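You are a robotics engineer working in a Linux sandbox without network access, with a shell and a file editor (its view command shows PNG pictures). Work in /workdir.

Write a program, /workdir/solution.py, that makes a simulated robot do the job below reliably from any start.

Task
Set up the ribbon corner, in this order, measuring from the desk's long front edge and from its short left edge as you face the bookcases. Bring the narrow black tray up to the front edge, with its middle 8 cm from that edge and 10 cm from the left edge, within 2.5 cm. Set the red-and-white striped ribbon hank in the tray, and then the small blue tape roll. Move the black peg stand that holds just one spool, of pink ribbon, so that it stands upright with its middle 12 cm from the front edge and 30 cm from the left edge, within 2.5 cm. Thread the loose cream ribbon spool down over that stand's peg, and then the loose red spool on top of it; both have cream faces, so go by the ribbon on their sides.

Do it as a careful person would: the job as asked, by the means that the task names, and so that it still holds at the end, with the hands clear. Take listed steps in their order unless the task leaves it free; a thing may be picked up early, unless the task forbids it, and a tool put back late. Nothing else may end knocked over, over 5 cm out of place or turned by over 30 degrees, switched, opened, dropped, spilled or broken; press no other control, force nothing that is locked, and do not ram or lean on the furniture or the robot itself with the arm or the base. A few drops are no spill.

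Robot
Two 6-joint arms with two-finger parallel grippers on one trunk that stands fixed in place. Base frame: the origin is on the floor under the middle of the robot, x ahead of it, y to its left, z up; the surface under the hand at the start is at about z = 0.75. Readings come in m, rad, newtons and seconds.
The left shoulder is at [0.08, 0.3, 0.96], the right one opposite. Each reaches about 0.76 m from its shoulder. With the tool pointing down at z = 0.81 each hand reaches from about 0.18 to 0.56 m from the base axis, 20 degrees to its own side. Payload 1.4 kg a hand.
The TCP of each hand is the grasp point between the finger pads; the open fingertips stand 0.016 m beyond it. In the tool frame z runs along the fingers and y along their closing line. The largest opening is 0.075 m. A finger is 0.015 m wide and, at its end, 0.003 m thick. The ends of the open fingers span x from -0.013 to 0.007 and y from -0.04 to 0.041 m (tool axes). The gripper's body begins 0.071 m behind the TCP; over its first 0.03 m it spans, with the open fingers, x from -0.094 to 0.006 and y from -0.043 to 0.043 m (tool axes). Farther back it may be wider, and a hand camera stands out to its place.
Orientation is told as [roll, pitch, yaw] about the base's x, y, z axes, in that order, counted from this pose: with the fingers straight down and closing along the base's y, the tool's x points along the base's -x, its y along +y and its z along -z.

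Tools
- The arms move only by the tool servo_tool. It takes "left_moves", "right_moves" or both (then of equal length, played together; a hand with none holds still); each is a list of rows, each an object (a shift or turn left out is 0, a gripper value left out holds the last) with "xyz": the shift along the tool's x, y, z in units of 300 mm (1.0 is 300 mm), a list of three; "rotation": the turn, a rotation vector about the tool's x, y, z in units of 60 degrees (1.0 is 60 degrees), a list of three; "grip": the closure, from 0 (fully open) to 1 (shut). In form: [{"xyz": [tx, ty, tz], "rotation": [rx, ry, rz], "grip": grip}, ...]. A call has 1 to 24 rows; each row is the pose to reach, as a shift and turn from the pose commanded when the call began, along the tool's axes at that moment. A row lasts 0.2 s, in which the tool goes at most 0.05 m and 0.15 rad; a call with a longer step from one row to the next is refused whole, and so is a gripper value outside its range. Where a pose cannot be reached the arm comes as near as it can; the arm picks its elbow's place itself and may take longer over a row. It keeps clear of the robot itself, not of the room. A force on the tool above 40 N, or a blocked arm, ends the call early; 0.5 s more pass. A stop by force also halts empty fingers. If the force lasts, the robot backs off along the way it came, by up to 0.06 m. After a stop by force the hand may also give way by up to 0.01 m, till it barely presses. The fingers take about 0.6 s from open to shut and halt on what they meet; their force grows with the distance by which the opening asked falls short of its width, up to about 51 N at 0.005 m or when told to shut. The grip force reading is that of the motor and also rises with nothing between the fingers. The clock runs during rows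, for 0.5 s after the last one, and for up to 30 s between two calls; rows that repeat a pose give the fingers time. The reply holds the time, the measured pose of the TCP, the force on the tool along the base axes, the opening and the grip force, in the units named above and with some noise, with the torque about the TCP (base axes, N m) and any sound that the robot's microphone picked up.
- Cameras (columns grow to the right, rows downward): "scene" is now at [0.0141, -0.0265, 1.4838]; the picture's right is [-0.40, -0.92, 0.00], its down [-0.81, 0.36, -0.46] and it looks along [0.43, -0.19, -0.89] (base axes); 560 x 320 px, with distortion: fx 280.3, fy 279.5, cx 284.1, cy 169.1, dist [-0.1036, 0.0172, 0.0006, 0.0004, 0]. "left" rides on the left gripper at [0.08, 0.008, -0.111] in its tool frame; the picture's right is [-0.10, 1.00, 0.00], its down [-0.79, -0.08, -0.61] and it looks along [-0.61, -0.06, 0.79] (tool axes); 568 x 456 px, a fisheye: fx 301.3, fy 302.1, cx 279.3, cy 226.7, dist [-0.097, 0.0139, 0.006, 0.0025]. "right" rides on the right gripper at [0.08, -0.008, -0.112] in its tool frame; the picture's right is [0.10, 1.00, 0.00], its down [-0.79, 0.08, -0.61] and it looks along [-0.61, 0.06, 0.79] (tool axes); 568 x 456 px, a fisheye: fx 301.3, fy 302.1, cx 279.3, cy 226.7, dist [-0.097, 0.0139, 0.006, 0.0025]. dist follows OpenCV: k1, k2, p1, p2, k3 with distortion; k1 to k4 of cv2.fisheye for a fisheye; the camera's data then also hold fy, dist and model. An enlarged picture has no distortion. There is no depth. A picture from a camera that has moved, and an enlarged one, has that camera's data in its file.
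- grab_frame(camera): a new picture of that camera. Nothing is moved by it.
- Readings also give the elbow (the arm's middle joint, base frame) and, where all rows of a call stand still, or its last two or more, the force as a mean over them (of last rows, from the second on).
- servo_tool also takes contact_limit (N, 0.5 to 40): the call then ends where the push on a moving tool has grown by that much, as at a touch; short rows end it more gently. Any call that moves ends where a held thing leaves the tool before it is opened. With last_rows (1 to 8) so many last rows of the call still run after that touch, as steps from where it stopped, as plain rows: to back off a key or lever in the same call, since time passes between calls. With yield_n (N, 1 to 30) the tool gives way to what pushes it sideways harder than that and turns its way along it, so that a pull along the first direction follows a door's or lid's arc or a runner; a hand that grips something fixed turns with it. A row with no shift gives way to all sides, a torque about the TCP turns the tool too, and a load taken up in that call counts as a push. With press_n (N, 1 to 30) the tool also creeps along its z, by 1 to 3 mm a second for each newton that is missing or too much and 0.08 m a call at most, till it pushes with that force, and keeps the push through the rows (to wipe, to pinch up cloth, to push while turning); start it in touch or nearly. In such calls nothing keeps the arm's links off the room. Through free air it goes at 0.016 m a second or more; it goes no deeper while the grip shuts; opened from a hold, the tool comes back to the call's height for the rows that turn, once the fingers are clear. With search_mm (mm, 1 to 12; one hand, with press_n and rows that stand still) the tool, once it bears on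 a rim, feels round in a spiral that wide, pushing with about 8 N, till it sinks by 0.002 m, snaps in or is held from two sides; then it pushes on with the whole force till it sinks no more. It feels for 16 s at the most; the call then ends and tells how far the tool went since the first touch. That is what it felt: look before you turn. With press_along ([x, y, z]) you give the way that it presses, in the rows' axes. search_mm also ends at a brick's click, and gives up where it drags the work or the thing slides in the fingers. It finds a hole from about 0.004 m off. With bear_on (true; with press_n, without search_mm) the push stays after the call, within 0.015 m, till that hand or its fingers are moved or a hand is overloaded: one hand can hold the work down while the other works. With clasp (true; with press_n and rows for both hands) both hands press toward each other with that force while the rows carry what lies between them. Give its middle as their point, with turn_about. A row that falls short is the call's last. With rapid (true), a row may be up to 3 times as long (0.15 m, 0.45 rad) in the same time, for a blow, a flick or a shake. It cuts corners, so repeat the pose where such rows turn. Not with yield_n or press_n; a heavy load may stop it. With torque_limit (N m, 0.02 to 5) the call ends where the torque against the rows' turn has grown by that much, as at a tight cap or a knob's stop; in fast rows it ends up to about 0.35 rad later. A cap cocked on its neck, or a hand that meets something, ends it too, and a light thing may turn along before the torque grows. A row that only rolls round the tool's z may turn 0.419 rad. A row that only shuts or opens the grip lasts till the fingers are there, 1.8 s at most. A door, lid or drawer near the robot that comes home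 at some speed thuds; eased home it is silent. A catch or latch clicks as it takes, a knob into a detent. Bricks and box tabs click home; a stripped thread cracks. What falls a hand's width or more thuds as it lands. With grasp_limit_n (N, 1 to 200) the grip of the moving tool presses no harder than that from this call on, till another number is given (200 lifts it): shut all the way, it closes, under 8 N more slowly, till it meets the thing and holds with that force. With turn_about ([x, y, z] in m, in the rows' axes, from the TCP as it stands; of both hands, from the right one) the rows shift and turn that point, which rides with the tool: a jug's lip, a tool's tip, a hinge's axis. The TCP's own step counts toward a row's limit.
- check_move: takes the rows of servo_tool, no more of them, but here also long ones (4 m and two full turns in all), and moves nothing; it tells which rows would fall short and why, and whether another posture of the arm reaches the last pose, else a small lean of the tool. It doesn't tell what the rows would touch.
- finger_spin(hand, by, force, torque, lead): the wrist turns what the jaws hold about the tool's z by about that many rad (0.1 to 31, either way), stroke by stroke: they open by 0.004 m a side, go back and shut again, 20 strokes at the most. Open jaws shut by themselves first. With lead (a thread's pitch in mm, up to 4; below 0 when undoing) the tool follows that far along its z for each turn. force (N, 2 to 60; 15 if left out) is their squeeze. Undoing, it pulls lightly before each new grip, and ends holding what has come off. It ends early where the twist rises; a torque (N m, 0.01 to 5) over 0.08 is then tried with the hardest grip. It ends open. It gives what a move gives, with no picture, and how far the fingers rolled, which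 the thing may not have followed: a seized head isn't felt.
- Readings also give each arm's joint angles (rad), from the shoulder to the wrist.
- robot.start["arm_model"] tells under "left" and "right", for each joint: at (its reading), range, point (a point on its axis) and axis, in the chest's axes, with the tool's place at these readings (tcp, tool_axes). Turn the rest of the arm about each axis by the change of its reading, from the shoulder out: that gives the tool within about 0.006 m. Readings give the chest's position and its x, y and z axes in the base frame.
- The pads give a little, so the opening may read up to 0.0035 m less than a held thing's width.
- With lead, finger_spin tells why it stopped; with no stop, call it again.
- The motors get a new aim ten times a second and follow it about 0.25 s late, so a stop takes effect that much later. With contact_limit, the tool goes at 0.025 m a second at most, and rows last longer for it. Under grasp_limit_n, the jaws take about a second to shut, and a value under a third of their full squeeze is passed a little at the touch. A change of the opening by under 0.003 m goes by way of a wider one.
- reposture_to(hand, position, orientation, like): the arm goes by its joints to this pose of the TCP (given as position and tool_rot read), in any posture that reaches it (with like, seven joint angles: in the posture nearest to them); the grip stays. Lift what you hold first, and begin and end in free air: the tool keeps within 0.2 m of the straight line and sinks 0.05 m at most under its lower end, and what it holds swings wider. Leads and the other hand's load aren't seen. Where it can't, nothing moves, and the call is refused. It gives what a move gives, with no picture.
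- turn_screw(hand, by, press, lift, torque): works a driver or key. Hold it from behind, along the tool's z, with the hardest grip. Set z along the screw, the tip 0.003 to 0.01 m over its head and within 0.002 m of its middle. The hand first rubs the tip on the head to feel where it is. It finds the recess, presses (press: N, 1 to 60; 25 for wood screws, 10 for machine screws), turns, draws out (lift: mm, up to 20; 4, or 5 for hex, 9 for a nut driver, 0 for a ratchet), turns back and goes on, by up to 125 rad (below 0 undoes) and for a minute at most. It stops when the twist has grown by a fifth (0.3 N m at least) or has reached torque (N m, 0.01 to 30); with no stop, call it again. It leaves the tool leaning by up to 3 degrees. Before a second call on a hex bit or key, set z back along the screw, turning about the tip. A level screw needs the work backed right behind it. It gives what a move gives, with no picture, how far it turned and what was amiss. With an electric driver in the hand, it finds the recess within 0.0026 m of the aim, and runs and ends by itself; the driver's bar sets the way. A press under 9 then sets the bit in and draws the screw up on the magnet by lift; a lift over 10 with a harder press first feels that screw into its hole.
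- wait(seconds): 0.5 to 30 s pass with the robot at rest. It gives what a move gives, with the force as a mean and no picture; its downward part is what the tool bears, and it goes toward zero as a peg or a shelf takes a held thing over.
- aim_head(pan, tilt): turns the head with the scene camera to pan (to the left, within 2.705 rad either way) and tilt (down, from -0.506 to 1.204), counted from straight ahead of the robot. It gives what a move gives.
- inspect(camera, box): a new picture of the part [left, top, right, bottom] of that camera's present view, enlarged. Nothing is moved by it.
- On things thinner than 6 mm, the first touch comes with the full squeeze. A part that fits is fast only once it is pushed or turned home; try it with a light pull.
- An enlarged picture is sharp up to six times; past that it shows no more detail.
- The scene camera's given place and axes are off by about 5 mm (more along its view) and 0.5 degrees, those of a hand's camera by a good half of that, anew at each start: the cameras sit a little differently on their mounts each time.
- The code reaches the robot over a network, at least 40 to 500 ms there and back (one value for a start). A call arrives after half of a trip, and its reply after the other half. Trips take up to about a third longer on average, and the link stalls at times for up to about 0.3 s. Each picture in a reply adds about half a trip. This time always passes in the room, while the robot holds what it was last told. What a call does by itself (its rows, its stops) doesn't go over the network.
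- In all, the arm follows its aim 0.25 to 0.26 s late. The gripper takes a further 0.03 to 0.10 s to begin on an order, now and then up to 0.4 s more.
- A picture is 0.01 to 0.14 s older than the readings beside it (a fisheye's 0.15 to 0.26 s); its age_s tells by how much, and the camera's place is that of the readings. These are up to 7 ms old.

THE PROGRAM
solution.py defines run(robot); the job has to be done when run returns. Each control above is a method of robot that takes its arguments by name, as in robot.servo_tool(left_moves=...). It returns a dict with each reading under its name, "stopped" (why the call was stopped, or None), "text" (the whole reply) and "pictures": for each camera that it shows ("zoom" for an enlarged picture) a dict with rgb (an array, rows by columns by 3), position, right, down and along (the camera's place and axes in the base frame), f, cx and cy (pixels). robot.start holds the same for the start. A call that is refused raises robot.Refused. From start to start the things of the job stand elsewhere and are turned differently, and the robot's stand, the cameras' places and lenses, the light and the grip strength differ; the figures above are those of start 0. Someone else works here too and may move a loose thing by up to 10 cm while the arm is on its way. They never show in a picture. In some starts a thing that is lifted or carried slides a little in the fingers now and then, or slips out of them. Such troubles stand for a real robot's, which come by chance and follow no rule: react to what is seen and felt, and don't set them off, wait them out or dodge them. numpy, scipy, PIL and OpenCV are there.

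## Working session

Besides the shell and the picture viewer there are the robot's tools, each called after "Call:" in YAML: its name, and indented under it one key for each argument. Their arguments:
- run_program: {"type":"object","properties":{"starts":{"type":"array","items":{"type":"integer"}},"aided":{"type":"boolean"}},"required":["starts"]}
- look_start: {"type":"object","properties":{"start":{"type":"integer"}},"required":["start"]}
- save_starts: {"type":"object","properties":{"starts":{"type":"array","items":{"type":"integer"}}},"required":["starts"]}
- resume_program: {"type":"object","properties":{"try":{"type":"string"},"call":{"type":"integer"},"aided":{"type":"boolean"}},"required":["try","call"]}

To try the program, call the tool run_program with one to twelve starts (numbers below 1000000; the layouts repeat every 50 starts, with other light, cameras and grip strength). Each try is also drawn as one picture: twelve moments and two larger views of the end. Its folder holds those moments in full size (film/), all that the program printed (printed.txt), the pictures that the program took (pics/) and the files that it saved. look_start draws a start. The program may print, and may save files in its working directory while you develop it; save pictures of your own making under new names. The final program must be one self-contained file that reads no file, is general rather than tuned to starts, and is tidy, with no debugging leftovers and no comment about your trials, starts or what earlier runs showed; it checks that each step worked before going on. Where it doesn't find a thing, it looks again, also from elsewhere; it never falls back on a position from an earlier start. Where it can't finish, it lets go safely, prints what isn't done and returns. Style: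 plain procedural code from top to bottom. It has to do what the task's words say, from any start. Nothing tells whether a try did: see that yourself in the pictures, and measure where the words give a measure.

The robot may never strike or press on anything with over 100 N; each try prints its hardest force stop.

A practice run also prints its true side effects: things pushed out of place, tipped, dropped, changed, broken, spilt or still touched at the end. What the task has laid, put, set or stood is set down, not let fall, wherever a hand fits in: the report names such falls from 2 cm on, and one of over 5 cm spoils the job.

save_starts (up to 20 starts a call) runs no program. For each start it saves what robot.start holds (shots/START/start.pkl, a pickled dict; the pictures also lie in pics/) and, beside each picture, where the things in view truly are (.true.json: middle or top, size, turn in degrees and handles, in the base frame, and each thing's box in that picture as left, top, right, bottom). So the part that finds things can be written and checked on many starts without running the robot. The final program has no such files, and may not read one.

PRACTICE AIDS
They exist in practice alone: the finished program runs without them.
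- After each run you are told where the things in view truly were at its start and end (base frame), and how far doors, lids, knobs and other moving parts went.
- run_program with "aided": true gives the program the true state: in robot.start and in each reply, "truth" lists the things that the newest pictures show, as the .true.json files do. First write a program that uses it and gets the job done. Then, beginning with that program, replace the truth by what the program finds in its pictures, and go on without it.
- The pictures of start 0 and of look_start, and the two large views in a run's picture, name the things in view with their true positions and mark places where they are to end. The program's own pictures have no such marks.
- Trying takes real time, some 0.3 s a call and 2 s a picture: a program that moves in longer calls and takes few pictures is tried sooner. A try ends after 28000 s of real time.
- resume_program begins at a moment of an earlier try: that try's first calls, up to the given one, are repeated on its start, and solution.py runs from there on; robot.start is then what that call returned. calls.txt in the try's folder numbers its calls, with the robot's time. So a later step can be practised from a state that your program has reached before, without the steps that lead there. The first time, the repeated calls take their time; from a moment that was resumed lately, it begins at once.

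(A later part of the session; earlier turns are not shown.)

```bash
cd /workdir; cat dev/p3_find.py dev/p4_arm.py dev/devlog.py
```

```text
# ---------------------------------------------------------------- finding things in a picture

REST_HEIGHT = {"tray": TRAY_SIZE[2] / 2, "hank": HANK_SIZE[2] / 2, "roll": ROLL_HEIGHT / 2,
               "spool": SPOOL_HEIGHT / 2, "stand": 0.0}
GOOD_SHARE = {"tray": 0.6, "hank": 0.5, "roll": 0.6, "spool": 0.55, "stand": 0.6}


def kind_of(name):
    return name.split()[-1]


def lies_in(tray, position):
    return tray is not None and np.all(np.abs(apply(inverse(tray), position)) < TRAY_SIZE / 2 + [0, 0, 0.008])


def is_threaded(things, name):
    return (name in SPOOLS and name in things and "stand" in things
            and norm(things[name][:2, 3] - things["stand"][:2, 3]) < 0.012 and things[name][2, 3] > DESK_Z + STACK_BASE)


def shapes_of(kind, position, things):
    """The shapes that a kind of thing may show at a position among these things."""
    if kind == "stand":
        return [partial(stand_edges, threaded=sum(is_threaded(things, name) for name in SPOOLS))]
    shapes = {"tray": [tray_edges], "roll": [roll_edges], "spool": [spool_edges],
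              "hank": [partial(hank_edges, slant=slant) for slant in (STRIPE_SLANT, -STRIPE_SLANT)]}[kind]
    return [upper_part(shape) for shape in shapes] if kind != "tray" and lies_in(things.get("tray"), position) else shapes


def match(view, kind, guesses, reach, things, tilt=0.08, height=0.02):
    """The best fit of a kind of thing within reach of the guesses, as pose, share and covariance."""
    results = []
    for shape in shapes_of(kind, guesses[0][:3, 3], things):
        guess = slide_to_match(view, shape, guesses, reach)
        if height < 0.01:
            guess = frame(guess[:3, :3], point_at_height(view, project(view, guess[:3, 3]), guesses[0][2, 3]))
        result = fit(view, shape, guess, min(reach, 0.006), tilt, height, spin=0.3 if kind in ("tray", "hank") else 0.001)
        results.append((result[1] - 0.6 * abs(yaw_of(result[0] @ inverse(guess))), result))
    return max(results, key=lambda result: result[0])[1]


def likeness(view, kind, spots):
    """How much the picture looks as if such a thing stood at each of these spots."""
    def layer(which, offsets):
        pixels = project(view, spots[:, None] + offsets)
        usable = in_picture(view, pixels) & (sample(view["hidden"], pixels) == 0)
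        return sample(view["layers"], pixels)[..., which] * usable

    if kind == "tray":
        return np.clip(layer(DARK, np.vstack([ring(0.01, 0.0, 4), ring(0.022, 0.0, 8)])) - 0.55, 0, 0.2).mean(1)
    if kind == "roll":
        return np.clip(layer(BLUE, ring(0.015, ROLL_HEIGHT / 2, 12)), 0, 0.25).mean(1)
    if kind == "hank":
        red = np.clip(layer(RED, np.vstack([ring(r, HANK_SIZE[2] / 2, 9) for r in (0.005, 0.012)])), 0, 0.4)
        return red.mean(1) * red.std(1) * 4
    if kind == "spool":
        top = SPOOL_HEIGHT / 2
        return layer(DARK, ring(0.002, top, 4)).mean(1) - np.sort(layer(DARK, ring(0.014, top, 10)), 1)[:, -2]
    heights = np.linspace(0.045, 0.13, 7)[:, None] * UP
    across = 0.011 * unit(np.cross(UP, view["position"] - spots))[:, None]
    beside = np.maximum(layer(DARK, heights + across), layer(DARK, heights - across))
    foot = layer(DARK, ring(0.02, STAND_FOOT + SPOOL_HEIGHT, 8))
    tip = layer(DARK, np.array([[0, 0, STAND_HEIGHT + 0.02]]))[:, 0]
    return np.clip(layer(DARK, heights) - beside, 0, 0.5).mean(1) - 0.3 * np.clip(np.median(foot, 1), 0, 1) - 0.05 * tip


def search(view, kind, desk, things, tilt=0.01, height=0.002):
    """The poses of the things of a kind that rest on the desk's left end, best first."""
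    xs, ys = np.arange(0.0, WORK_AREA[0], 0.004), np.arange(-WORK_AREA[1], 0.0, 0.004)
    grid = np.stack([*np.meshgrid(xs, ys, indexing="ij"), np.full((len(xs), len(ys)), REST_HEIGHT[kind])], -1)
    spots = apply(desk, grid.reshape(-1, 3))
    scores = likeness(view, kind, spots)
    if kind in ("tray", "hank", "roll"):
        scores = cv2.GaussianBlur(scores.reshape(len(xs), len(ys)), (0, 0), 5 if kind == "tray" else 1.5).ravel()
    yaws = {"tray": [np.arange(-90, 90, 7.5)], "hank": [np.arange(0, 180, 12), np.arange(180, 360, 12)]}.get(kind, [[0]])
    found = []
    for _ in range(8 if kind == "spool" else 4):
        spot = spots[np.argmax(scores)]
        if scores.max() < 0.02:
            break
        scores[norm(spots - spot) < (0.06 if kind == "tray" else 0.03)] = 0
        reach = 0.045 if kind == "tray" else 0.014
        results = [match(view, kind, [upright(spot, yaw) for yaw in np.radians(group)], reach, things, tilt, height)
                   for group in yaws]
        pose, share, _ = max(results, key=lambda result: result[1])
        if share > GOOD_SHARE[kind] and all(norm(pose[:3, 3] - rival[:3, 3]) > 0.02 for _, rival in found):
            found.append((share, pose))
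    return [pose for _, pose in sorted(found, key=lambda result: -result[0])]


def ribbon_redness(view, pose):
    """How red the side of a spool is against its face, or None if the side doesn't show."""
    eye = apply(inverse(pose), view["position"])
    top = SPOOL_HEIGHT / 2 * np.sign(eye[2])
    side = np.vstack([ring(RIBBON_RADIUS, z * top) for z in (-0.6, -0.3, 0.0, 0.3)])
    crossing = side + (eye - side) * ((top - side[:, 2]) / (eye[2] - side[:, 2]))[:, None]
    facing = np.sum(unit(side * [1, 1, 0]) * (eye - side), 1) > 0
    pixels = project(view, apply(pose, side[facing & (norm(crossing[:, :2]) > SPOOL_RADIUS + 0.0015)]))
    if len(pixels) < 10 or not in_picture(view, pixels).all():
        return None
    rgb = view["rgb"].astype(np.float32)
    ribbon = np.median(sample(rgb, pixels), axis=0) + 1
    face = np.median(sample(rgb, project(view, apply(pose, ring(0.02, top)))), axis=0) + 1
    return np.log(ribbon[0] / ribbon[1]) - np.log(face[0] / face[1])


def top_view(view, image, origin, xs, ys):
    """The picture laid out on the desk's plane, over a grid in the origin's frame, and where it shows."""
    grid = np.stack([*np.meshgrid(xs, ys, indexing="ij"), np.zeros((len(xs), len(ys)))], -1)
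    pixels = project(view, apply(origin, grid))
    return sample(image, pixels), in_picture(view, pixels) & (sample(view["hidden"], pixels) == 0)


def sharp_lines(strip, shown):
    """How sharply the colour changes from row to row of a top view; soft shadows count little."""
    strip = cv2.blur(strip, (9, 1))
    bend = norm(3 * (strip[8:-4] - strip[4:-8]) - (strip[12:] - strip[:-12])) * shown[12:] * shown[:-12]
    return np.pad(bend, ((6, 6), (0, 0)))


def find_desk(view):
    """The desk's frame: origin at the front left corner, x away from the front edge, y to the left."""
    colours = cv2.GaussianBlur(np.log(view["rgb"] + np.float32(8)), (0, 0), 0.6)
    best, origin = 0.0, None
    xs, ys = np.arange(0.36, 0.7, 0.005), np.arange(0.05, 0.5, 0.001)
    for angle in np.radians(np.arange(-10, 10.1, 0.25)):
        strip, shown = top_view(view, colours, upright(DESK_Z * UP, angle), xs, ys)
        scores = np.percentile(sharp_lines(strip.swapaxes(0, 1), shown.T), 35, axis=1)
        if scores.max() > max(best, 0.08):
            best, origin = scores.max(), upright(DESK_Z * UP, angle) @ upright([0, ys[np.argmax(scores)], 0])
    if origin is None:
        return None
    xs = np.arange(0.08, 0.56, 0.001)
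    strip, shown = top_view(view, colours, origin, xs, np.arange(-0.009, 0.0095, 0.001))
    left_edge = np.minimum(sharp_lines(strip.swapaxes(0, 1), shown.T).max(0), 0.5 * best)
    lines = np.zeros(len(xs))
    for angle in np.radians(np.arange(-1, 1.1, 0.25)):
        strip, shown = top_view(view, colours, origin @ upright([0, 0, 0], angle), xs, np.arange(-0.42, -0.01, 0.005))
        lines = np.maximum(lines, np.percentile(sharp_lines(strip, shown), 35, axis=1))
    # Floor boards and patches of sun run like the front edge too: it is the innermost line that ends the left one.
    for row in range(len(xs) - 41, 45, -1):
        if lines[row] > 0.06 and lines[row] == lines[row - 4:row + 5].max():
            if lines[row] > 0.25 or left_edge[row - 45:row - 15].mean() < 0.6 * left_edge[row:row + 40].mean():
                return origin @ upright([xs[row], 0, 0])
    return None


def find_parcels(view, desk):
    """How far each centimetre of the desk lies from the tall pink parcels."""
    xs, ys = np.arange(0.0, 0.9, 0.01), -np.arange(0.0, 0.9, 0.01)
    layers, shown = top_view(view, view["layers"] / np.maximum(view["light"], 0.1)[..., None], desk, xs, ys)
    pink = shown & (layers[..., DARK] < 2.0) & (layers[..., RED] > 0.14) & (layers[..., RED] + layers[..., BLUE] > -0.06)
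    pink = cv2.morphologyEx(pink.astype(np.uint8), cv2.MORPH_OPEN, np.ones((5, 5), np.uint8))
    return 0.01 * cv2.distanceTransform(1 - pink, cv2.DIST_L2, 5) - 0.025


# ---------------------------------------------------------------- the arms

SHOULDERS = {"left": np.array([0.06, 0.3, 0.96]), "right": np.array([0.06, -0.3, 0.96])}
SHOULDER_AHEAD, UPPER_ARM, FOREARM, WRIST = 0.02, 0.264, 0.2522, 0.074
WRIST_IN_TOOL = np.array([-0.0434, 0.0, -0.1666])
JOINT_LOW = np.array([-2.5, -1.5, -0.2, -1.29, -1.53, -2.05])
JOINT_HIGH = np.array([2.5, 2.05, 2.8, 1.77, 1.53, 2.05])
FRICTION = np.radians([0.06, 0.58, 0.24, 0.12, 0.19, 0.1])
LONGEST_REACH = 0.5135
WIDE_OPEN, GRIP_FORCE = 0.075, 35
PARKED = {"left": np.array([0.33, 0.43, 0.92]), "right": np.array([0.33, -0.43, 0.92])}


def other(side):
    return "left" if side == "right" else "right"


def hand_pose(position, yaw=0.0, pitch=0.0, lean=0.0):
    """The tool with its fingers down, swung forward by the pitch and then turned by the yaw."""
    return frame(Rotation.from_euler("ZXY", [yaw, lean, -pitch]).as_matrix() @ TOOL_DOWN, position)


def hand_numbers(pose):
    yaw, lean, pitch = Rotation.from_matrix(pose[:3, :3] @ TOOL_DOWN).as_euler("ZXY")
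    return np.array([*pose[:3, 3], yaw, -pitch, lean])


def poses_between(start, end, step, turn_step):
    first, last = hand_numbers(start), hand_numbers(end)
    count = int(max(norm(last[:3] - first[:3]) / step, norm(last[3:] - first[3:]) / turn_step)) + 1
    return [hand_pose(numbers[:3], *numbers[3:]) for numbers in np.linspace(first, last, count + 1)[1:]]


def pose_from_joints(side, joints):
    swing, shoulder, elbow, nod, lean, roll = joints
    slopes = np.cumsum([shoulder, elbow, nod])
    lengths = np.array([UPPER_ARM, FOREARM, WRIST])
    wrist = turn(UP * swing) @ [SHOULDER_AHEAD + lengths @ np.sin(slopes), 0, lengths @ np.cos(slopes)]
    rotation = turn(UP * swing) @ Rotation.from_euler("YXZ", [slopes[2] - np.pi, lean, roll]).as_matrix() @ TOOL_DOWN
    return frame(rotation, SHOULDERS[side] + wrist - rotation @ WRIST_IN_TOOL)


def joints_for(side, pose):
    """The joint angles for a tool pose, and how much farther the arm could stretch there."""
    wrist = apply(pose, WRIST_IN_TOOL) - SHOULDERS[side]
    swing = np.arctan2(wrist[1], wrist[0])
    tilt, lean, roll = Rotation.from_matrix(turn(-UP * swing) @ pose[:3, :3] @ TOOL_DOWN).as_euler("YXZ")
    ahead = np.hypot(wrist[0], wrist[1]) - SHOULDER_AHEAD + WRIST * np.sin(tilt)
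    above = wrist[2] + WRIST * np.cos(tilt)
    reach = np.hypot(ahead, above)
    elbow = np.arccos((min(reach, LONGEST_REACH) ** 2 - UPPER_ARM ** 2 - FOREARM ** 2) / (2 * UPPER_ARM * FOREARM))
    shoulder = np.arctan2(ahead, above) - np.arctan2(FOREARM * np.sin(elbow), UPPER_ARM + FOREARM * np.cos(elbow))
    return np.array([swing, shoulder, elbow, tilt + np.pi - shoulder - elbow, lean, roll]), LONGEST_REACH - reach


def corrected(side, errors, reading):
    """Where the tool truly is, given the errors of the arm's six joints and of its place."""
    joints = joints_for(side, reading)[0]
    change = pose_from_joints(side, joints + errors[:6]) @ inverse(pose_from_joints(side, joints))
    return shifted(change @ reading, errors[6:])


def as_read(side, errors, pose):
    """What the readings say when the tool is truly at this pose, and the room that the joints have left."""
    joints, stretch = joints_for(side, shifted(pose, -errors[6:]))
    joints = joints - errors[:6]
    room = min(stretch, 0.1 * np.min(np.minimum(joints - JOINT_LOW, JOINT_HIGH - joints)))
    return pose_from_joints(side, joints), room


# ---------------------------------------------------------------- what takes up room

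BODIES = {"tray": [(TRAY_SIZE / 2, TRAY_CORNER, 0.0)],
          "hank": [(HANK_SIZE / 2, HANK_ROUNDING, 0.0)],
          "roll": [(np.array([ROLL_RADIUS, ROLL_RADIUS, ROLL_HEIGHT / 2]), ROLL_RADIUS, 0.0)],
          "spool": [(np.array([SPOOL_RADIUS, SPOOL_RADIUS, SPOOL_HEIGHT / 2]), SPOOL_RADIUS, 0.0)],
          "stand": [(np.array([SPOOL_RADIUS, SPOOL_RADIUS, STACK_BASE / 2]), SPOOL_RADIUS, STACK_BASE / 2),
                    (np.array([PEG_RADIUS, PEG_RADIUS, STAND_HEIGHT / 2]), PEG_RADIUS, STAND_HEIGHT / 2)]}


def block(first, last, counts):
    """Points on the skin of a block between two rectangles, each given as x, x, y, y, z."""
    u, v, w = np.meshgrid(*(np.linspace(0, 1, count) for count in counts), indexing="ij")
    skin = (u % 1 == 0) | (v % 1 == 0) | (w % 1 == 0)
    x0, x1, y0, y1, z = (np.array(first) + w[skin][:, None] * np.subtract(last, first)).T
    return np.column_stack([x0 + u[skin] * (x1 - x0), y0 + v[skin] * (y1 - y0), z])


def finger_parts(opening):
    inner = opening / 2
    finger = np.vstack([block((-0.007, 0.007, inner, inner + 0.003, 0.016), (-0.03, 0.007, inner, inner + 0.008, -0.004), (4, 2, 4)),
                        block((-0.04, 0.007, inner, inner + 0.011, -0.012), (-0.094, 0.007, inner, inner + 0.025, -0.053), (8, 2, 5)),
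                        block((-0.094, 0.007, inner, inner + 0.025, -0.06), (-0.094, 0.007, inner, inner + 0.025, -0.07), (8, 2, 2))])
    return [finger, finger * [1, -1, 1]]


def hand_parts(side):
    """The gripper's body, its motor and wrist, the camera's stalk and the camera, in the tool's frame."""
    y = 0.008 if side == "left" else -0.008
    return [block((-0.094, 0.006, -0.05, 0.05, -0.066), (-0.094, 0.006, -0.05, 0.05, -0.1), (10, 10, 4)),
            np.vstack([ring(0.036, z, 18) + [WRIST_IN_TOOL[0], 0, 0] for z in np.arange(-0.11, -0.26, -0.013)]),
            block((-0.01, 0.07, y - 0.01, y + 0.01, -0.113), (-0.01, 0.07, y - 0.01, y + 0.01, -0.135), (8, 3, 3)),
            block((0.07, 0.096, y - 0.013, y + 0.013, -0.108), (0.07, 0.098, y - 0.013, y + 0.013, -0.136), (3, 3, 3))]


HAND_PARTS = {side: hand_parts(side) for side in SHOULDERS}


def thing_parts(name):
    parts = []
    for half, radius, middle in BODIES[kind_of(name)]:
        outline = rounded_outline(half[0], half[1], radius, 0.0)
        sides = np.linspace(outline, np.roll(outline, 1, axis=0), 1 if half[1] == radius else 10, endpoint=False)
        outline = sides.reshape(-1, 3)[::1 if half[1] == radius else 2]
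        parts.append(np.vstack([outline + UP * z for z in np.linspace(middle - half[2], middle + half[2], 2 + int(half[2] / 0.01))]))
    return parts


def distance_to(name, pose, points):
    """How near the points come to a thing."""
    local = apply(inverse(pose), points)
    nearest = np.inf
    for half, radius, middle in BODIES[kind_of(name)]:
        beyond = np.maximum(np.abs(local - UP * middle) - half + [radius, radius, 0], 0)
        beside = np.maximum(np.hypot(beyond[:, 0], beyond[:, 1]) - radius, 0)
        nearest = min(nearest, np.hypot(beside, beyond[:, 2]).min())
    return nearest


import time as _time
_DEV = {"log": open("dev_log.txt", "w"), "n": 0, "cell": None, "t0": _time.time()}
np.set_printoptions(precision=4, suppress=True, linewidth=200)
def note(text):
    cell = _DEV["cell"]
    _DEV["log"].write(f"{cell['reply'].get('t', 0) if cell else 0:6.1f} {text}\n"); _DEV["log"].flush()
def note_things(cell):
    for name, pose in cell["things"].items():
        note(f"  = {name} {np.round(pose[:3, 3], 4)} yaw {np.degrees(yaw_of(pose)):.1f} rel {np.round(apply(inverse(cell['desk']), pose[:3, 3])[:2], 4)}")
def snap(view, kind, pose, text, shape=None):
    key = id(view["rgb"])
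    if _DEV.get("key") != key:
        _DEV["n"] += 1; _DEV["key"] = key; _DEV["keep"] = view["rgb"]; _DEV["line"] = 0
        _DEV["im"] = view["rgb"][..., ::-1].copy()
        cv2.putText(_DEV["im"], f"{_DEV['n']} t={_DEV['cell']['reply'].get('t', 0):.0f}", (3, _DEV["im"].shape[0] - 5), 0, 0.5, (0, 255, 255), 1)
    if _DEV.get("dump", True) and "tool" in view and "dist" not in view:
        import pickle
        pickle.dump(({k: v for k, v in view.items() if k not in ("layers", "light")}, kind, pose, dict(_DEV["cell"]["things"])), open(f"view_{_DEV['n']:03d}.pkl", "wb"))
    im = _DEV["im"]
    for u in edges_in_view(view, shape or shapes_of(kind, pose[:3, 3], _DEV["cell"]["things"])[0], pose)[1][::2]:
        cv2.circle(im, tuple(int(a) for a in np.round(u * 16)), 12, (0, 255, 0), -1, cv2.LINE_AA, 4)
    _DEV["line"] += 1
    cv2.putText(im, text, (3, 14 * _DEV["line"]), 0, 0.45, (0, 0, 0), 3); cv2.putText(im, text, (3, 14 * _DEV["line"]), 0, 0.45, (0, 255, 255), 1)
    cv2.imwrite(f"snap_{_DEV['n']:03d}.jpg", im)
    note(f"    snap {_DEV['n']} {text}")
```

```bash
cd /workdir; cat dev/p5_move.py dev/p6_look.py
```

```text
# ---------------------------------------------------------------- moving

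class Setback(Exception):
    """A step did not work out; the hands let go and the desk is looked at anew."""


def read_pose(reply, side):
    rotation = Rotation.from_euler("xyz", reply[f"{side}_tool_rot"]).as_matrix()
    return frame(rotation @ TOOL_DOWN, reply[f"{side}_position"])


def tool_pose(cell, side):
    return corrected(side, cell[side]["errors"], read_pose(cell["reply"], side))


def opening_of(cell, side):
    return cell["reply"][f"{side}_opening"]


def hand_in_room(cell, side):
    tool = tool_pose(cell, side)
    return [apply(tool, part) for part in finger_parts(opening_of(cell, side)) + HAND_PARTS[side]]


def thing_in_room(cell, name):
    return [apply(cell["things"][name], part) for part in thing_parts(name)]


def update_load(cell, side):
    """What a hand holds goes where the hand goes."""
    tool = tool_pose(cell, side)
    for name, in_hand in cell[side]["load"].items():
        cell["things"][name] = tool @ in_hand


def send(cell, side, rows, **options):
    cell["reply"] = cell["robot"].servo_tool(**{f"{side}_moves": rows}, **options)
    update_load(cell, side)
    if cell["reply"]["stopped"]:
        raise Setback(f"the {side} hand was stopped: {cell['reply']['stopped']}")


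def play(cell, side, poses):
    """Takes the tool through these poses, one row each. Each joint is led by as much as its friction holds back."""
    arm = cell[side]
    joints = first = joints_for(side, read_pose(cell["reply"], side))[0]
    here, lead, rows = inverse(pose_from_joints(side, joints + arm["lead"])), arm["lead"], []
    for pose in poses:
        change = joints_for(side, as_read(side, arm["errors"], pose)[0])[0] - joints
        joints, lead = joints + change, np.clip(lead + 6 * change, -FRICTION, FRICTION)
        step = here @ pose_from_joints(side, joints + lead)
        rows.append({"xyz": (step[:3, 3] / 0.3).tolist(), "rotation": (turn_vector(step[:3, :3]) * 3 / np.pi).tolist()})
    arm["lead"] = np.zeros(6)
    send(cell, side, rows + rows[-1:])
    reached = joints_for(side, read_pose(cell["reply"], side))[0]
    slid = (np.abs(reached - first) > 0.002) & (np.abs(lead) == FRICTION)
    arm["lead"] = np.where(slid, lead, np.clip(joints + lead - reached, -FRICTION, FRICTION))


def set_opening(cell, side, opening):
    send(cell, side, [{"grip": float(np.clip(1 - opening / WIDE_OPEN, 0, 1))}], grasp_limit_n=GRIP_FORCE)


def within_reach(cell, side, pose):
    return corrected(side, cell[side]["errors"], as_read(side, cell[side]["errors"], pose)[0])


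def move_to(cell, side, target, step=0.03):
    poses = poses_between(tool_pose(cell, side), target, step, 0.085)
    for first in range(0, len(poses), 23):
        play(cell, side, poses[first:first + 23])


def settle(cell, side, target, tolerance=0.001, tries=6):
    """Nudges the tool until its readings say that it is there; returns how far it still is off."""
    target = within_reach(cell, side, target)
    for attempt in range(tries + 1):
        tool = tool_pose(cell, side)
        miss = target[:3, 3] - tool[:3, 3]
        twist = norm(turn_vector(target[:3, :3] @ tool[:3, :3].T))
        if attempt == tries or (norm(miss * [1, 1, 0.6]) < tolerance and twist < 20 * tolerance):
            note(f"  settle {side} n={attempt} miss={np.round(miss * 1e3, 1)} twist={np.degrees(twist):.1f}")  #DEV
            return miss
        move_to(cell, side, target, 0.01)


def lower(cell, side, target):
    """Goes slowly down to a pose; says whether it got there or something holds the tool up."""
    move_to(cell, side, target, 0.005)
    held_up = tool_pose(cell, side)[2, 3] - within_reach(cell, side, target)[2, 3]
    note(f"  lower {side} miss={np.round((target - tool_pose(cell, side))[:3, 3] * 1e3, 1)} F={cell['reply'][side + '_wrist_force']}")  #DEV
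    return held_up < 0.0035


# ---------------------------------------------------------------- keeping clear

def room_around(cell, points, ignoring=()):
    """How near the points come to the things, to the parcels and to the robot's trunk."""
    gaps = [distance_to(name, pose, points) for name, pose in cell["things"].items() if name not in ignoring]
    gaps.append(np.min(points[:, 0] - np.where(points[:, 2] < 0.88, 0.16, 0.125)))
    on_desk = apply(inverse(cell["desk"]), points)
    to_parcels = sample(cell["parcels"], np.column_stack([-on_desk[:, 1], on_desk[:, 0]]) / 0.01)
    gaps.append(np.min(np.maximum(to_parcels, on_desk[:, 2] - PARCEL_HEIGHT)))
    return min(gaps)


def route_room(cell, side, stops, least):
    """The narrowest gap on the way through these stops; gives up once it is under the least."""
    arm = cell[side]
    points = np.vstack(finger_parts(opening_of(cell, side)) + HAND_PARTS[side]
                       + [apply(in_hand, part) for name, in_hand in arm["load"].items() for part in thing_parts(name)])
    other_hand = cKDTree(np.vstack(hand_in_room(cell, other(side))))
    narrowest = np.inf
    for pose in stops[:1] + [pose for a, b in zip(stops, stops[1:]) for pose in poses_between(a, b, 0.02, 0.15)]:
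        reading, room = as_read(side, arm["errors"], pose)
        placed = apply(corrected(side, arm["errors"], reading), points)
        narrowest = min(narrowest, room + 0.04, room_around(cell, placed, arm["load"]), placed[:, 2].min() - DESK_Z,
                        other_hand.query(placed[::4], distance_upper_bound=0.1)[0].min() - 0.02)
        if narrowest < least:
            break
    return narrowest


def travel(cell, side, target):
    """Goes up, across and down to a pose; a load is carried as low as the way allows."""
    start = tool_pose(cell, side)
    wanted = 0.02 if cell[side]["has looked"] else 0.04
    first, last = hand_numbers(start), hand_numbers(target)
    middle, aside = (first + last)[:2] / 2, unit(np.cross(UP, last[:3] - first[:3]))[:2]
    detours = [middle + aside * offset for offset in (0, -0.07, 0.07, -0.14, 0.14)] + [(first[0], last[1]), (last[0], first[1])]
    routes = []
    for rise, via in product(np.arange(0, 0.24, 0.015), detours):
        z = max(first[2], last[2]) + rise
        stops = [hand_pose([*place, z], *angles) for place, angles in
                 ((first[:2], first[3:]), (via, (first + last)[3:] / 2), (last[:2], last[3:]))]
        on_desk = apply(inverse(cell["desk"]), stops[1][:3, 3])
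        if via is detours[0] or not cell[side]["load"] or (on_desk[0] > 0.04 and on_desk[1] < -0.04):
            length = norm(via - first[:2]) + norm(via - last[:2])
            routes.append((length + rise * (4.0 if cell[side]["load"] else 0.7), stops[::2] if via is detours[0] else stops))
    best_cost, best = np.inf, None
    for cost, stops in sorted(routes, key=lambda route: route[0]):
        if cost >= best_cost:
            break
        least = max(0.003, wanted * (1 - np.sqrt(min(best_cost - cost, 2.0) / 2.0)))
        room = route_room(cell, side, stops, least)
        if room >= least:
            best_cost, best = cost + 2.0 * max(0, 1 - room / wanted) ** 2, stops
    if best is None:
        raise Setback(f"there is no clear way for the {side} hand")
    note(f" travel {side} to {np.round(last, 3)} z={best[0][2, 3]:.3f} stops={len(best)} cost={best_cost:.2f}")  #DEV
    for stop in best + [target]:
        tool = tool_pose(cell, side)
        if norm(stop[:3, 3] - tool[:3, 3]) > 0.004 or norm(stop[:3, :3] - tool[:3, :3]).max() > 0.03:
            move_to(cell, side, stop, 0.02 if cell[side]["load"] else 0.03)


def park(cell, side):
    if norm(tool_pose(cell, side)[:3, 3] - PARKED[side]) > 0.04:
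        travel(cell, side, hand_pose(PARKED[side]))


# ---------------------------------------------------------------- looking

def learn_mount(arm, view, outline):
    """Finds how a hand's camera sits on its mount from the fingers in its picture; the clearest picture counts."""
    mount, share, _ = fit(view, lambda eye: outline, np.eye(4), 0.005, 0.004, 0.004, 0.004, 0.004)
    if share > arm["mount share"]:
        arm["mount"], arm["mount share"] = mount, share
        note(f"   mount {np.round(mount[:3, 3] * 1e3, 2)} share {share:.2f}")  #DEV


def take_picture(cell, camera, around=None):
    """A new picture, enlarged to the given points if any, with the hands marked as hidden."""
    if around is None:
        picture = cell["robot"].grab_frame(camera=camera)["pictures"][camera]
    else:
        lens = cell["scene lens"] if camera == "scene" else moved_view(cell[camera]["lens"], tool_pose(cell, camera))
        size = np.array(lens["rgb"].shape[1::-1])
        pixels = np.clip(project(lens, around), 0, size)
        form = size / size[1] if camera == "scene" else np.ones(2)
        half = form * np.clip(np.max(np.ptp(pixels, axis=0) / form) / 2 + 4, size[1] / 12, size[1] / 2 - 1)
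        middle = np.clip((pixels.min(0) + pixels.max(0)) / 2, half, size - half)
        box = [int(value) for value in (*(middle - half), *(middle + half))]
        picture = cell["robot"].inspect(camera=camera, box=box)["pictures"]["zoom"]
    view = prepared(picture)
    if camera != "scene":
        lens = cell[camera]["lens"]
        reading = frame(camera_axes(view).T, view["position"]) @ inverse(frame(camera_axes(lens).T, lens["position"]))
        if around is None and opening_of(cell, camera) > WIDE_OPEN - 0.0005:
            learn_mount(cell[camera], moved_view(view, inverse(reading)), finger_edges(camera))
        view["tool"] = corrected(camera, cell[camera]["errors"], reading)
        view = moved_view(view, view["tool"] @ inverse(reading @ cell[camera]["mount"]))
        hide(view, [apply(view["tool"], part) for part in finger_parts(opening_of(cell, camera)) + HAND_PARTS[camera][:2]])
    for side in SHOULDERS:
        if side != camera:
            hide(view, hand_in_room(cell, side))
    return view


def surroundings(cell, name):
    points = np.vstack(thing_in_room(cell, name))
    return points + 0.008 * unit(points - points.mean(0))


def riders_on(cell, name):
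    """The things that go along when this one is moved."""
    things = cell["things"]
    if name == "tray":
        return [rider for rider in ("hank", "roll") if rider in things and lies_in(things["tray"], things[rider][:3, 3])]
    return [rider for rider in things if name == "stand" and is_threaded(things, rider)]


def record(cell, name, pose):
    """Notes a thing as resting at a pose, on the desk or in the tray."""
    things, kind = cell["things"], kind_of(name)
    floor = TRAY_FLOOR if kind in ("hank", "roll") and lies_in(things.get("tray"), pose[:3, 3]) else 0.0
    pose = upright([*pose[:2, 3], DESK_Z + floor + REST_HEIGHT[kind]], yaw_of(pose) if kind in ("tray", "hank") else 0.0)
    for rider in riders_on(cell, name) if name in things else []:
        things[rider] = pose @ inverse(things[name]) @ things[rider]
    things[name] = pose


def follow(cell, view, name, reach, tilt=0.08, height=0.02):
    """Seeks a known thing near its last pose; returns its pose and covariance, or None."""
    kind, pose = kind_of(name), cell["things"][name]
    view = dict(view, hidden=view["hidden"].copy())
    covers = [*cell["left"]["load"], *cell["right"]["load"]] if name not in (*cell["left"]["load"], *cell["right"]["load"]) else []
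    for cover in covers + (riders_on(cell, name) if name == "tray" else []):
        hide(view, thing_in_room(cell, cover))
    shape = shapes_of(kind, pose[:3, 3], cell["things"])[0]
    if len(edges_in_view(view, shape, pose)[0]) < 0.25 * len(shape(apply(inverse(pose), view["position"]))):
        return None
    pose, share, covariance = match(view, kind, [pose], reach, cell["things"], tilt, height)
    snap(view, kind, pose, f"{name} {share:.2f}")  #DEV
    return (pose, covariance) if share > GOOD_SHARE[kind] else None


def learn_errors(cell, side, reading, sightings):
    """Corrects an arm's joint errors by the known things that its camera sees (a Kalman filter)."""
    arm = cell[side]
    joints = joints_for(side, reading)[0]
    drift = 0.003 ** 2 + (0.012 * np.minimum(np.abs(joints - arm["joints"]), 1.0)) ** 2
    arm["spread"] = arm["spread"] + np.diag([*drift, 0.001 ** 2, 0.001 ** 2, 0.0003 ** 2])
    arm["joints"] = joints
    tool = corrected(side, arm["errors"], reading)
    for name in sorted(sightings, key=lambda name: norm((tool @ sightings[name][0] - cell["things"][name])[:2, 3])):
        (in_tool, covariance), known = sightings[name], cell["things"][name]
        seen = corrected(side, arm["errors"], reading) @ in_tool
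        nudged = [corrected(side, arm["errors"] + 1e-4 * one, reading) @ in_tool for one in np.eye(9)]
        slopes = np.array([[*turn_vector(pose[:3, :3] @ seen[:3, :3].T), *(pose - seen)[:3, 3]] for pose in nudged]).T / 1e-4
        misfit = np.array([*turn_vector(turn_onto(seen[:3, 2], UP)), *(known - seen)[:3, 3]])
        tilt = 0.06 if name in ("hank", "roll") else 0.01
        noise = covariance + np.diag([tilt, tilt, 1.0, 0.002, 0.002, 0.001]) ** 2
        expected = slopes @ arm["spread"] @ slopes.T + noise
        for rows in ([0, 1, 3, 4, 5], [0, 1, 5]):
            weights = np.linalg.inv(expected[np.ix_(rows, rows)])
            if misfit[rows] @ weights @ misfit[rows] < 20:
                gain = arm["spread"] @ slopes[rows].T @ weights
                arm["errors"] = arm["errors"] + gain @ misfit[rows]
                arm["spread"] = arm["spread"] - gain @ slopes[rows] @ arm["spread"]
                arm["has looked"] = True
                break
        note(f"   {name}: tilt {np.round(np.degrees(misfit[:2]), 1)} pos {np.round(misfit[3:] * 1e3, 1)} rows={len(rows)} chi={misfit[rows] @ weights @ misfit[rows]:.0f}")  #DEV


def look(cell, side, closely_at=None):
    """Measures the resting things that a hand's camera sees, or one of them enlarged; returns their names."""
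    arm = cell[side]
    view = take_picture(cell, side, closely_at and surroundings(cell, closely_at))
    reading = as_read(side, arm["errors"], view["tool"])[0]
    sightings = {}
    for name in [closely_at] if closely_at else list(cell["things"]):
        resting = name not in (*arm["load"], *cell[other(side)]["load"]) and not is_threaded(cell["things"], name)
        if resting and norm(cell["things"][name][:3, 3] - view["position"]) < (0.27 if name in ("hank", "roll") else 0.4):
            result = follow(cell, view, name, 0.008 if closely_at else 0.02 if arm["has looked"] else 0.035)
            if result:
                sightings[name] = (inverse(view["tool"]) @ result[0], result[1])
                note(f"   rel {name} {np.round(sightings[name][0][:3, 3] * 1e3, 1)} zoom={bool(closely_at)}")  #DEV
    learn_errors(cell, side, reading, sightings)
    for name in sorted(sightings, key=lambda name: name != "tray"):
        record(cell, name, corrected(side, arm["errors"], reading) @ sightings[name][0])
    update_load(cell, side)
    note(f"  look {side}: {list(sightings)} errors {np.round(np.degrees(arm['errors'][:6]), 1)} {np.round(arm['errors'][6:] * 1e3, 1)}")  #DEV
    return list(sightings)


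def look_at_load(cell, side):
    """Measures in an enlarged picture how the load sits between the fingers."""
    arm = cell[side]
    name = next(iter(arm["load"]))
    for _ in range(2):
        view = take_picture(cell, side, surroundings(cell, name))
        result = follow(cell, view, name, 0.012)
        if result:
            slide = inverse(view["tool"]) @ result[0] @ inverse(arm["load"][name])
            note(f"   in hand {name}: {np.round(((slide @ arm['load'][name]) - arm['load'][name])[:3, 3] * 1e3, 1)} rot {np.round(np.degrees(turn_vector(slide[:3, :3])), 1)} at {np.round((slide @ arm['load'][name])[:3, 3] * 1e3, 1)}")  #DEV
            arm["load"] = {carried: slide @ in_hand for carried, in_hand in arm["load"].items()}
            return update_load(cell, side)
    raise Setback(f"the {name} is not seen between the fingers")


def spool_name(cell, view, pose):
    """Which spool this is, by the ribbon on its side."""
    redness = ribbon_redness(view, pose)
    if "tool" not in view and (redness is None or 0.04 < redness < 0.25):
        view = take_picture(cell, "scene", apply(pose, thing_parts("spool")[0]))
        redness = ribbon_redness(view, fit(view, spool_edges, pose, tilt=0.01, height=0.002)[0])
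    note(f"  redness {redness}")  #DEV
    if redness is None or 0.07 < redness < 0.2:
        return None
    return "red spool" if redness > 0.1 else "cream spool"


def seek(cell, view, missing):
    """Searches a picture for the missing things and strikes those that it finds off the list."""
    things = cell["things"]
    leeway = (0.06, 0.02) if "tool" in view else (0.01, 0.002)
    for kind in ("tray", "stand", "roll", "hank", "spool"):
        if not any(kind_of(name) == kind for name in missing):
            continue
        unknown = dict(view, hidden=view["hidden"].copy())
        for name in things:
            if name not in missing and name != "tray" and not is_threaded(things, name):
                hide(unknown, thing_in_room(cell, name))
        for pose in search(unknown, kind, cell["desk"], things, *leeway):
            snap(view, kind, pose, f"found {kind}")  #DEV
            name = spool_name(cell, view, pose) if kind == "spool" else kind
            if name in missing:
                record(cell, name, pose)
                missing.remove(name)


def count_stack(cell):
    """Sees by the height of the top face how many of the loose spools are on the stand."""
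    things = cell["things"]
    view = take_picture(cell, "scene", apply(things["stand"], np.vstack([ring(0.05, 0.0), ring(0.05, 0.1)])))
    seats = [shifted(things["stand"], UP * (STACK_BASE + (level - 0.5) * SPOOL_HEIGHT)) for level in range(3)]
    shares = [fit(view, spool_edges, seat, 0.003, 0.01, 0.001, 0.001, 0.001)[1] for seat in seats]
    snap(view, "spool", seats[np.argmax(shares)], f"stack {np.round(shares, 2)}")  #DEV
    for level, name in enumerate(SPOOLS, 1) if max(shares) > GOOD_SHARE["spool"] else []:
        if level <= np.argmax(shares):
            things[name] = seats[level]
        elif is_threaded(things, name):
            del things[name]


def work_area(cell, xs=(-0.06, WORK_AREA[0] - 0.06), ys=(0.05, 0.04 - WORK_AREA[1])):
    return apply(cell["desk"], [[x, y, 0.0] for x in xs for y in ys])


def survey(cell):
    """Finds all things anew: from the head, then in closer pictures, then with the hands' cameras."""
    for side in SHOULDERS:
        park(cell, side)
    view = take_picture(cell, "scene", work_area(cell))
    things, missing = cell["things"], []
    for name in NAMES:
        if name == SPOOLS[0] and "stand" not in missing and any(is_threaded(things, spool) for spool in SPOOLS):
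            count_stack(cell)
        if not is_threaded(things, name):
            result = name in things and follow(cell, view, name, 0.02, 0.01, 0.002)
            if result:
                record(cell, name, result[0])
            else:
                missing.append(name)
    seek(cell, view, missing)
    for xs, ys in product(((-0.03, 0.2), (0.15, 0.4), (0.33, WORK_AREA[0])), ((0.03, -0.38), (-0.3, -WORK_AREA[1]))):
        if missing:
            seek(cell, take_picture(cell, "scene", work_area(cell, xs, ys)), missing)
    for x, y in LOOKOUTS:
        if missing:
            side = "left" if y > -0.25 else "right"
            travel(cell, side, hand_pose(apply(cell["desk"], [x, y, 0.17]), 0.0, 0.3))
            look(cell, side)
            seek(cell, take_picture(cell, side), missing)
            park(cell, side)
    for name in missing:
        things.pop(name, None)
    note_things(cell)  #DEV


def get_bearings(cell):
    """Clears the view, turns the head to the desk and finds its corner and the parcels on it."""
    for side in SHOULDERS:
        move_to(cell, side, shifted(tool_pose(cell, side), UP * 0.04))
        move_to(cell, side, hand_pose(PARKED[side]))
    for pan, tilt in ((0.0, 1.0), (0.25, 1.15), (-0.25, 0.9)):
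        cell["reply"] = cell["robot"].aim_head(pan=pan, tilt=tilt)
        view = cell["scene lens"] = take_picture(cell, "scene")
        cell["desk"] = find_desk(view)
        if cell["desk"] is not None:
            closer = find_desk(take_picture(cell, "scene", work_area(cell, (-0.08, 0.42), (0.06, -0.45))))
            note(f"desk raw {cell['desk'][:2, 3]} {yaw_of(cell['desk']):.3f} closer {None if closer is None else (closer[:2, 3], round(yaw_of(closer), 3))}")  #DEV
            if closer is not None and norm(closer[:3, 3] - cell["desk"][:3, 3]) < 0.025:
                cell["desk"] = closer
            cell["parcels"] = find_parcels(view, cell["desk"])
            return
    raise Setback("the desk's corner was not found")
```

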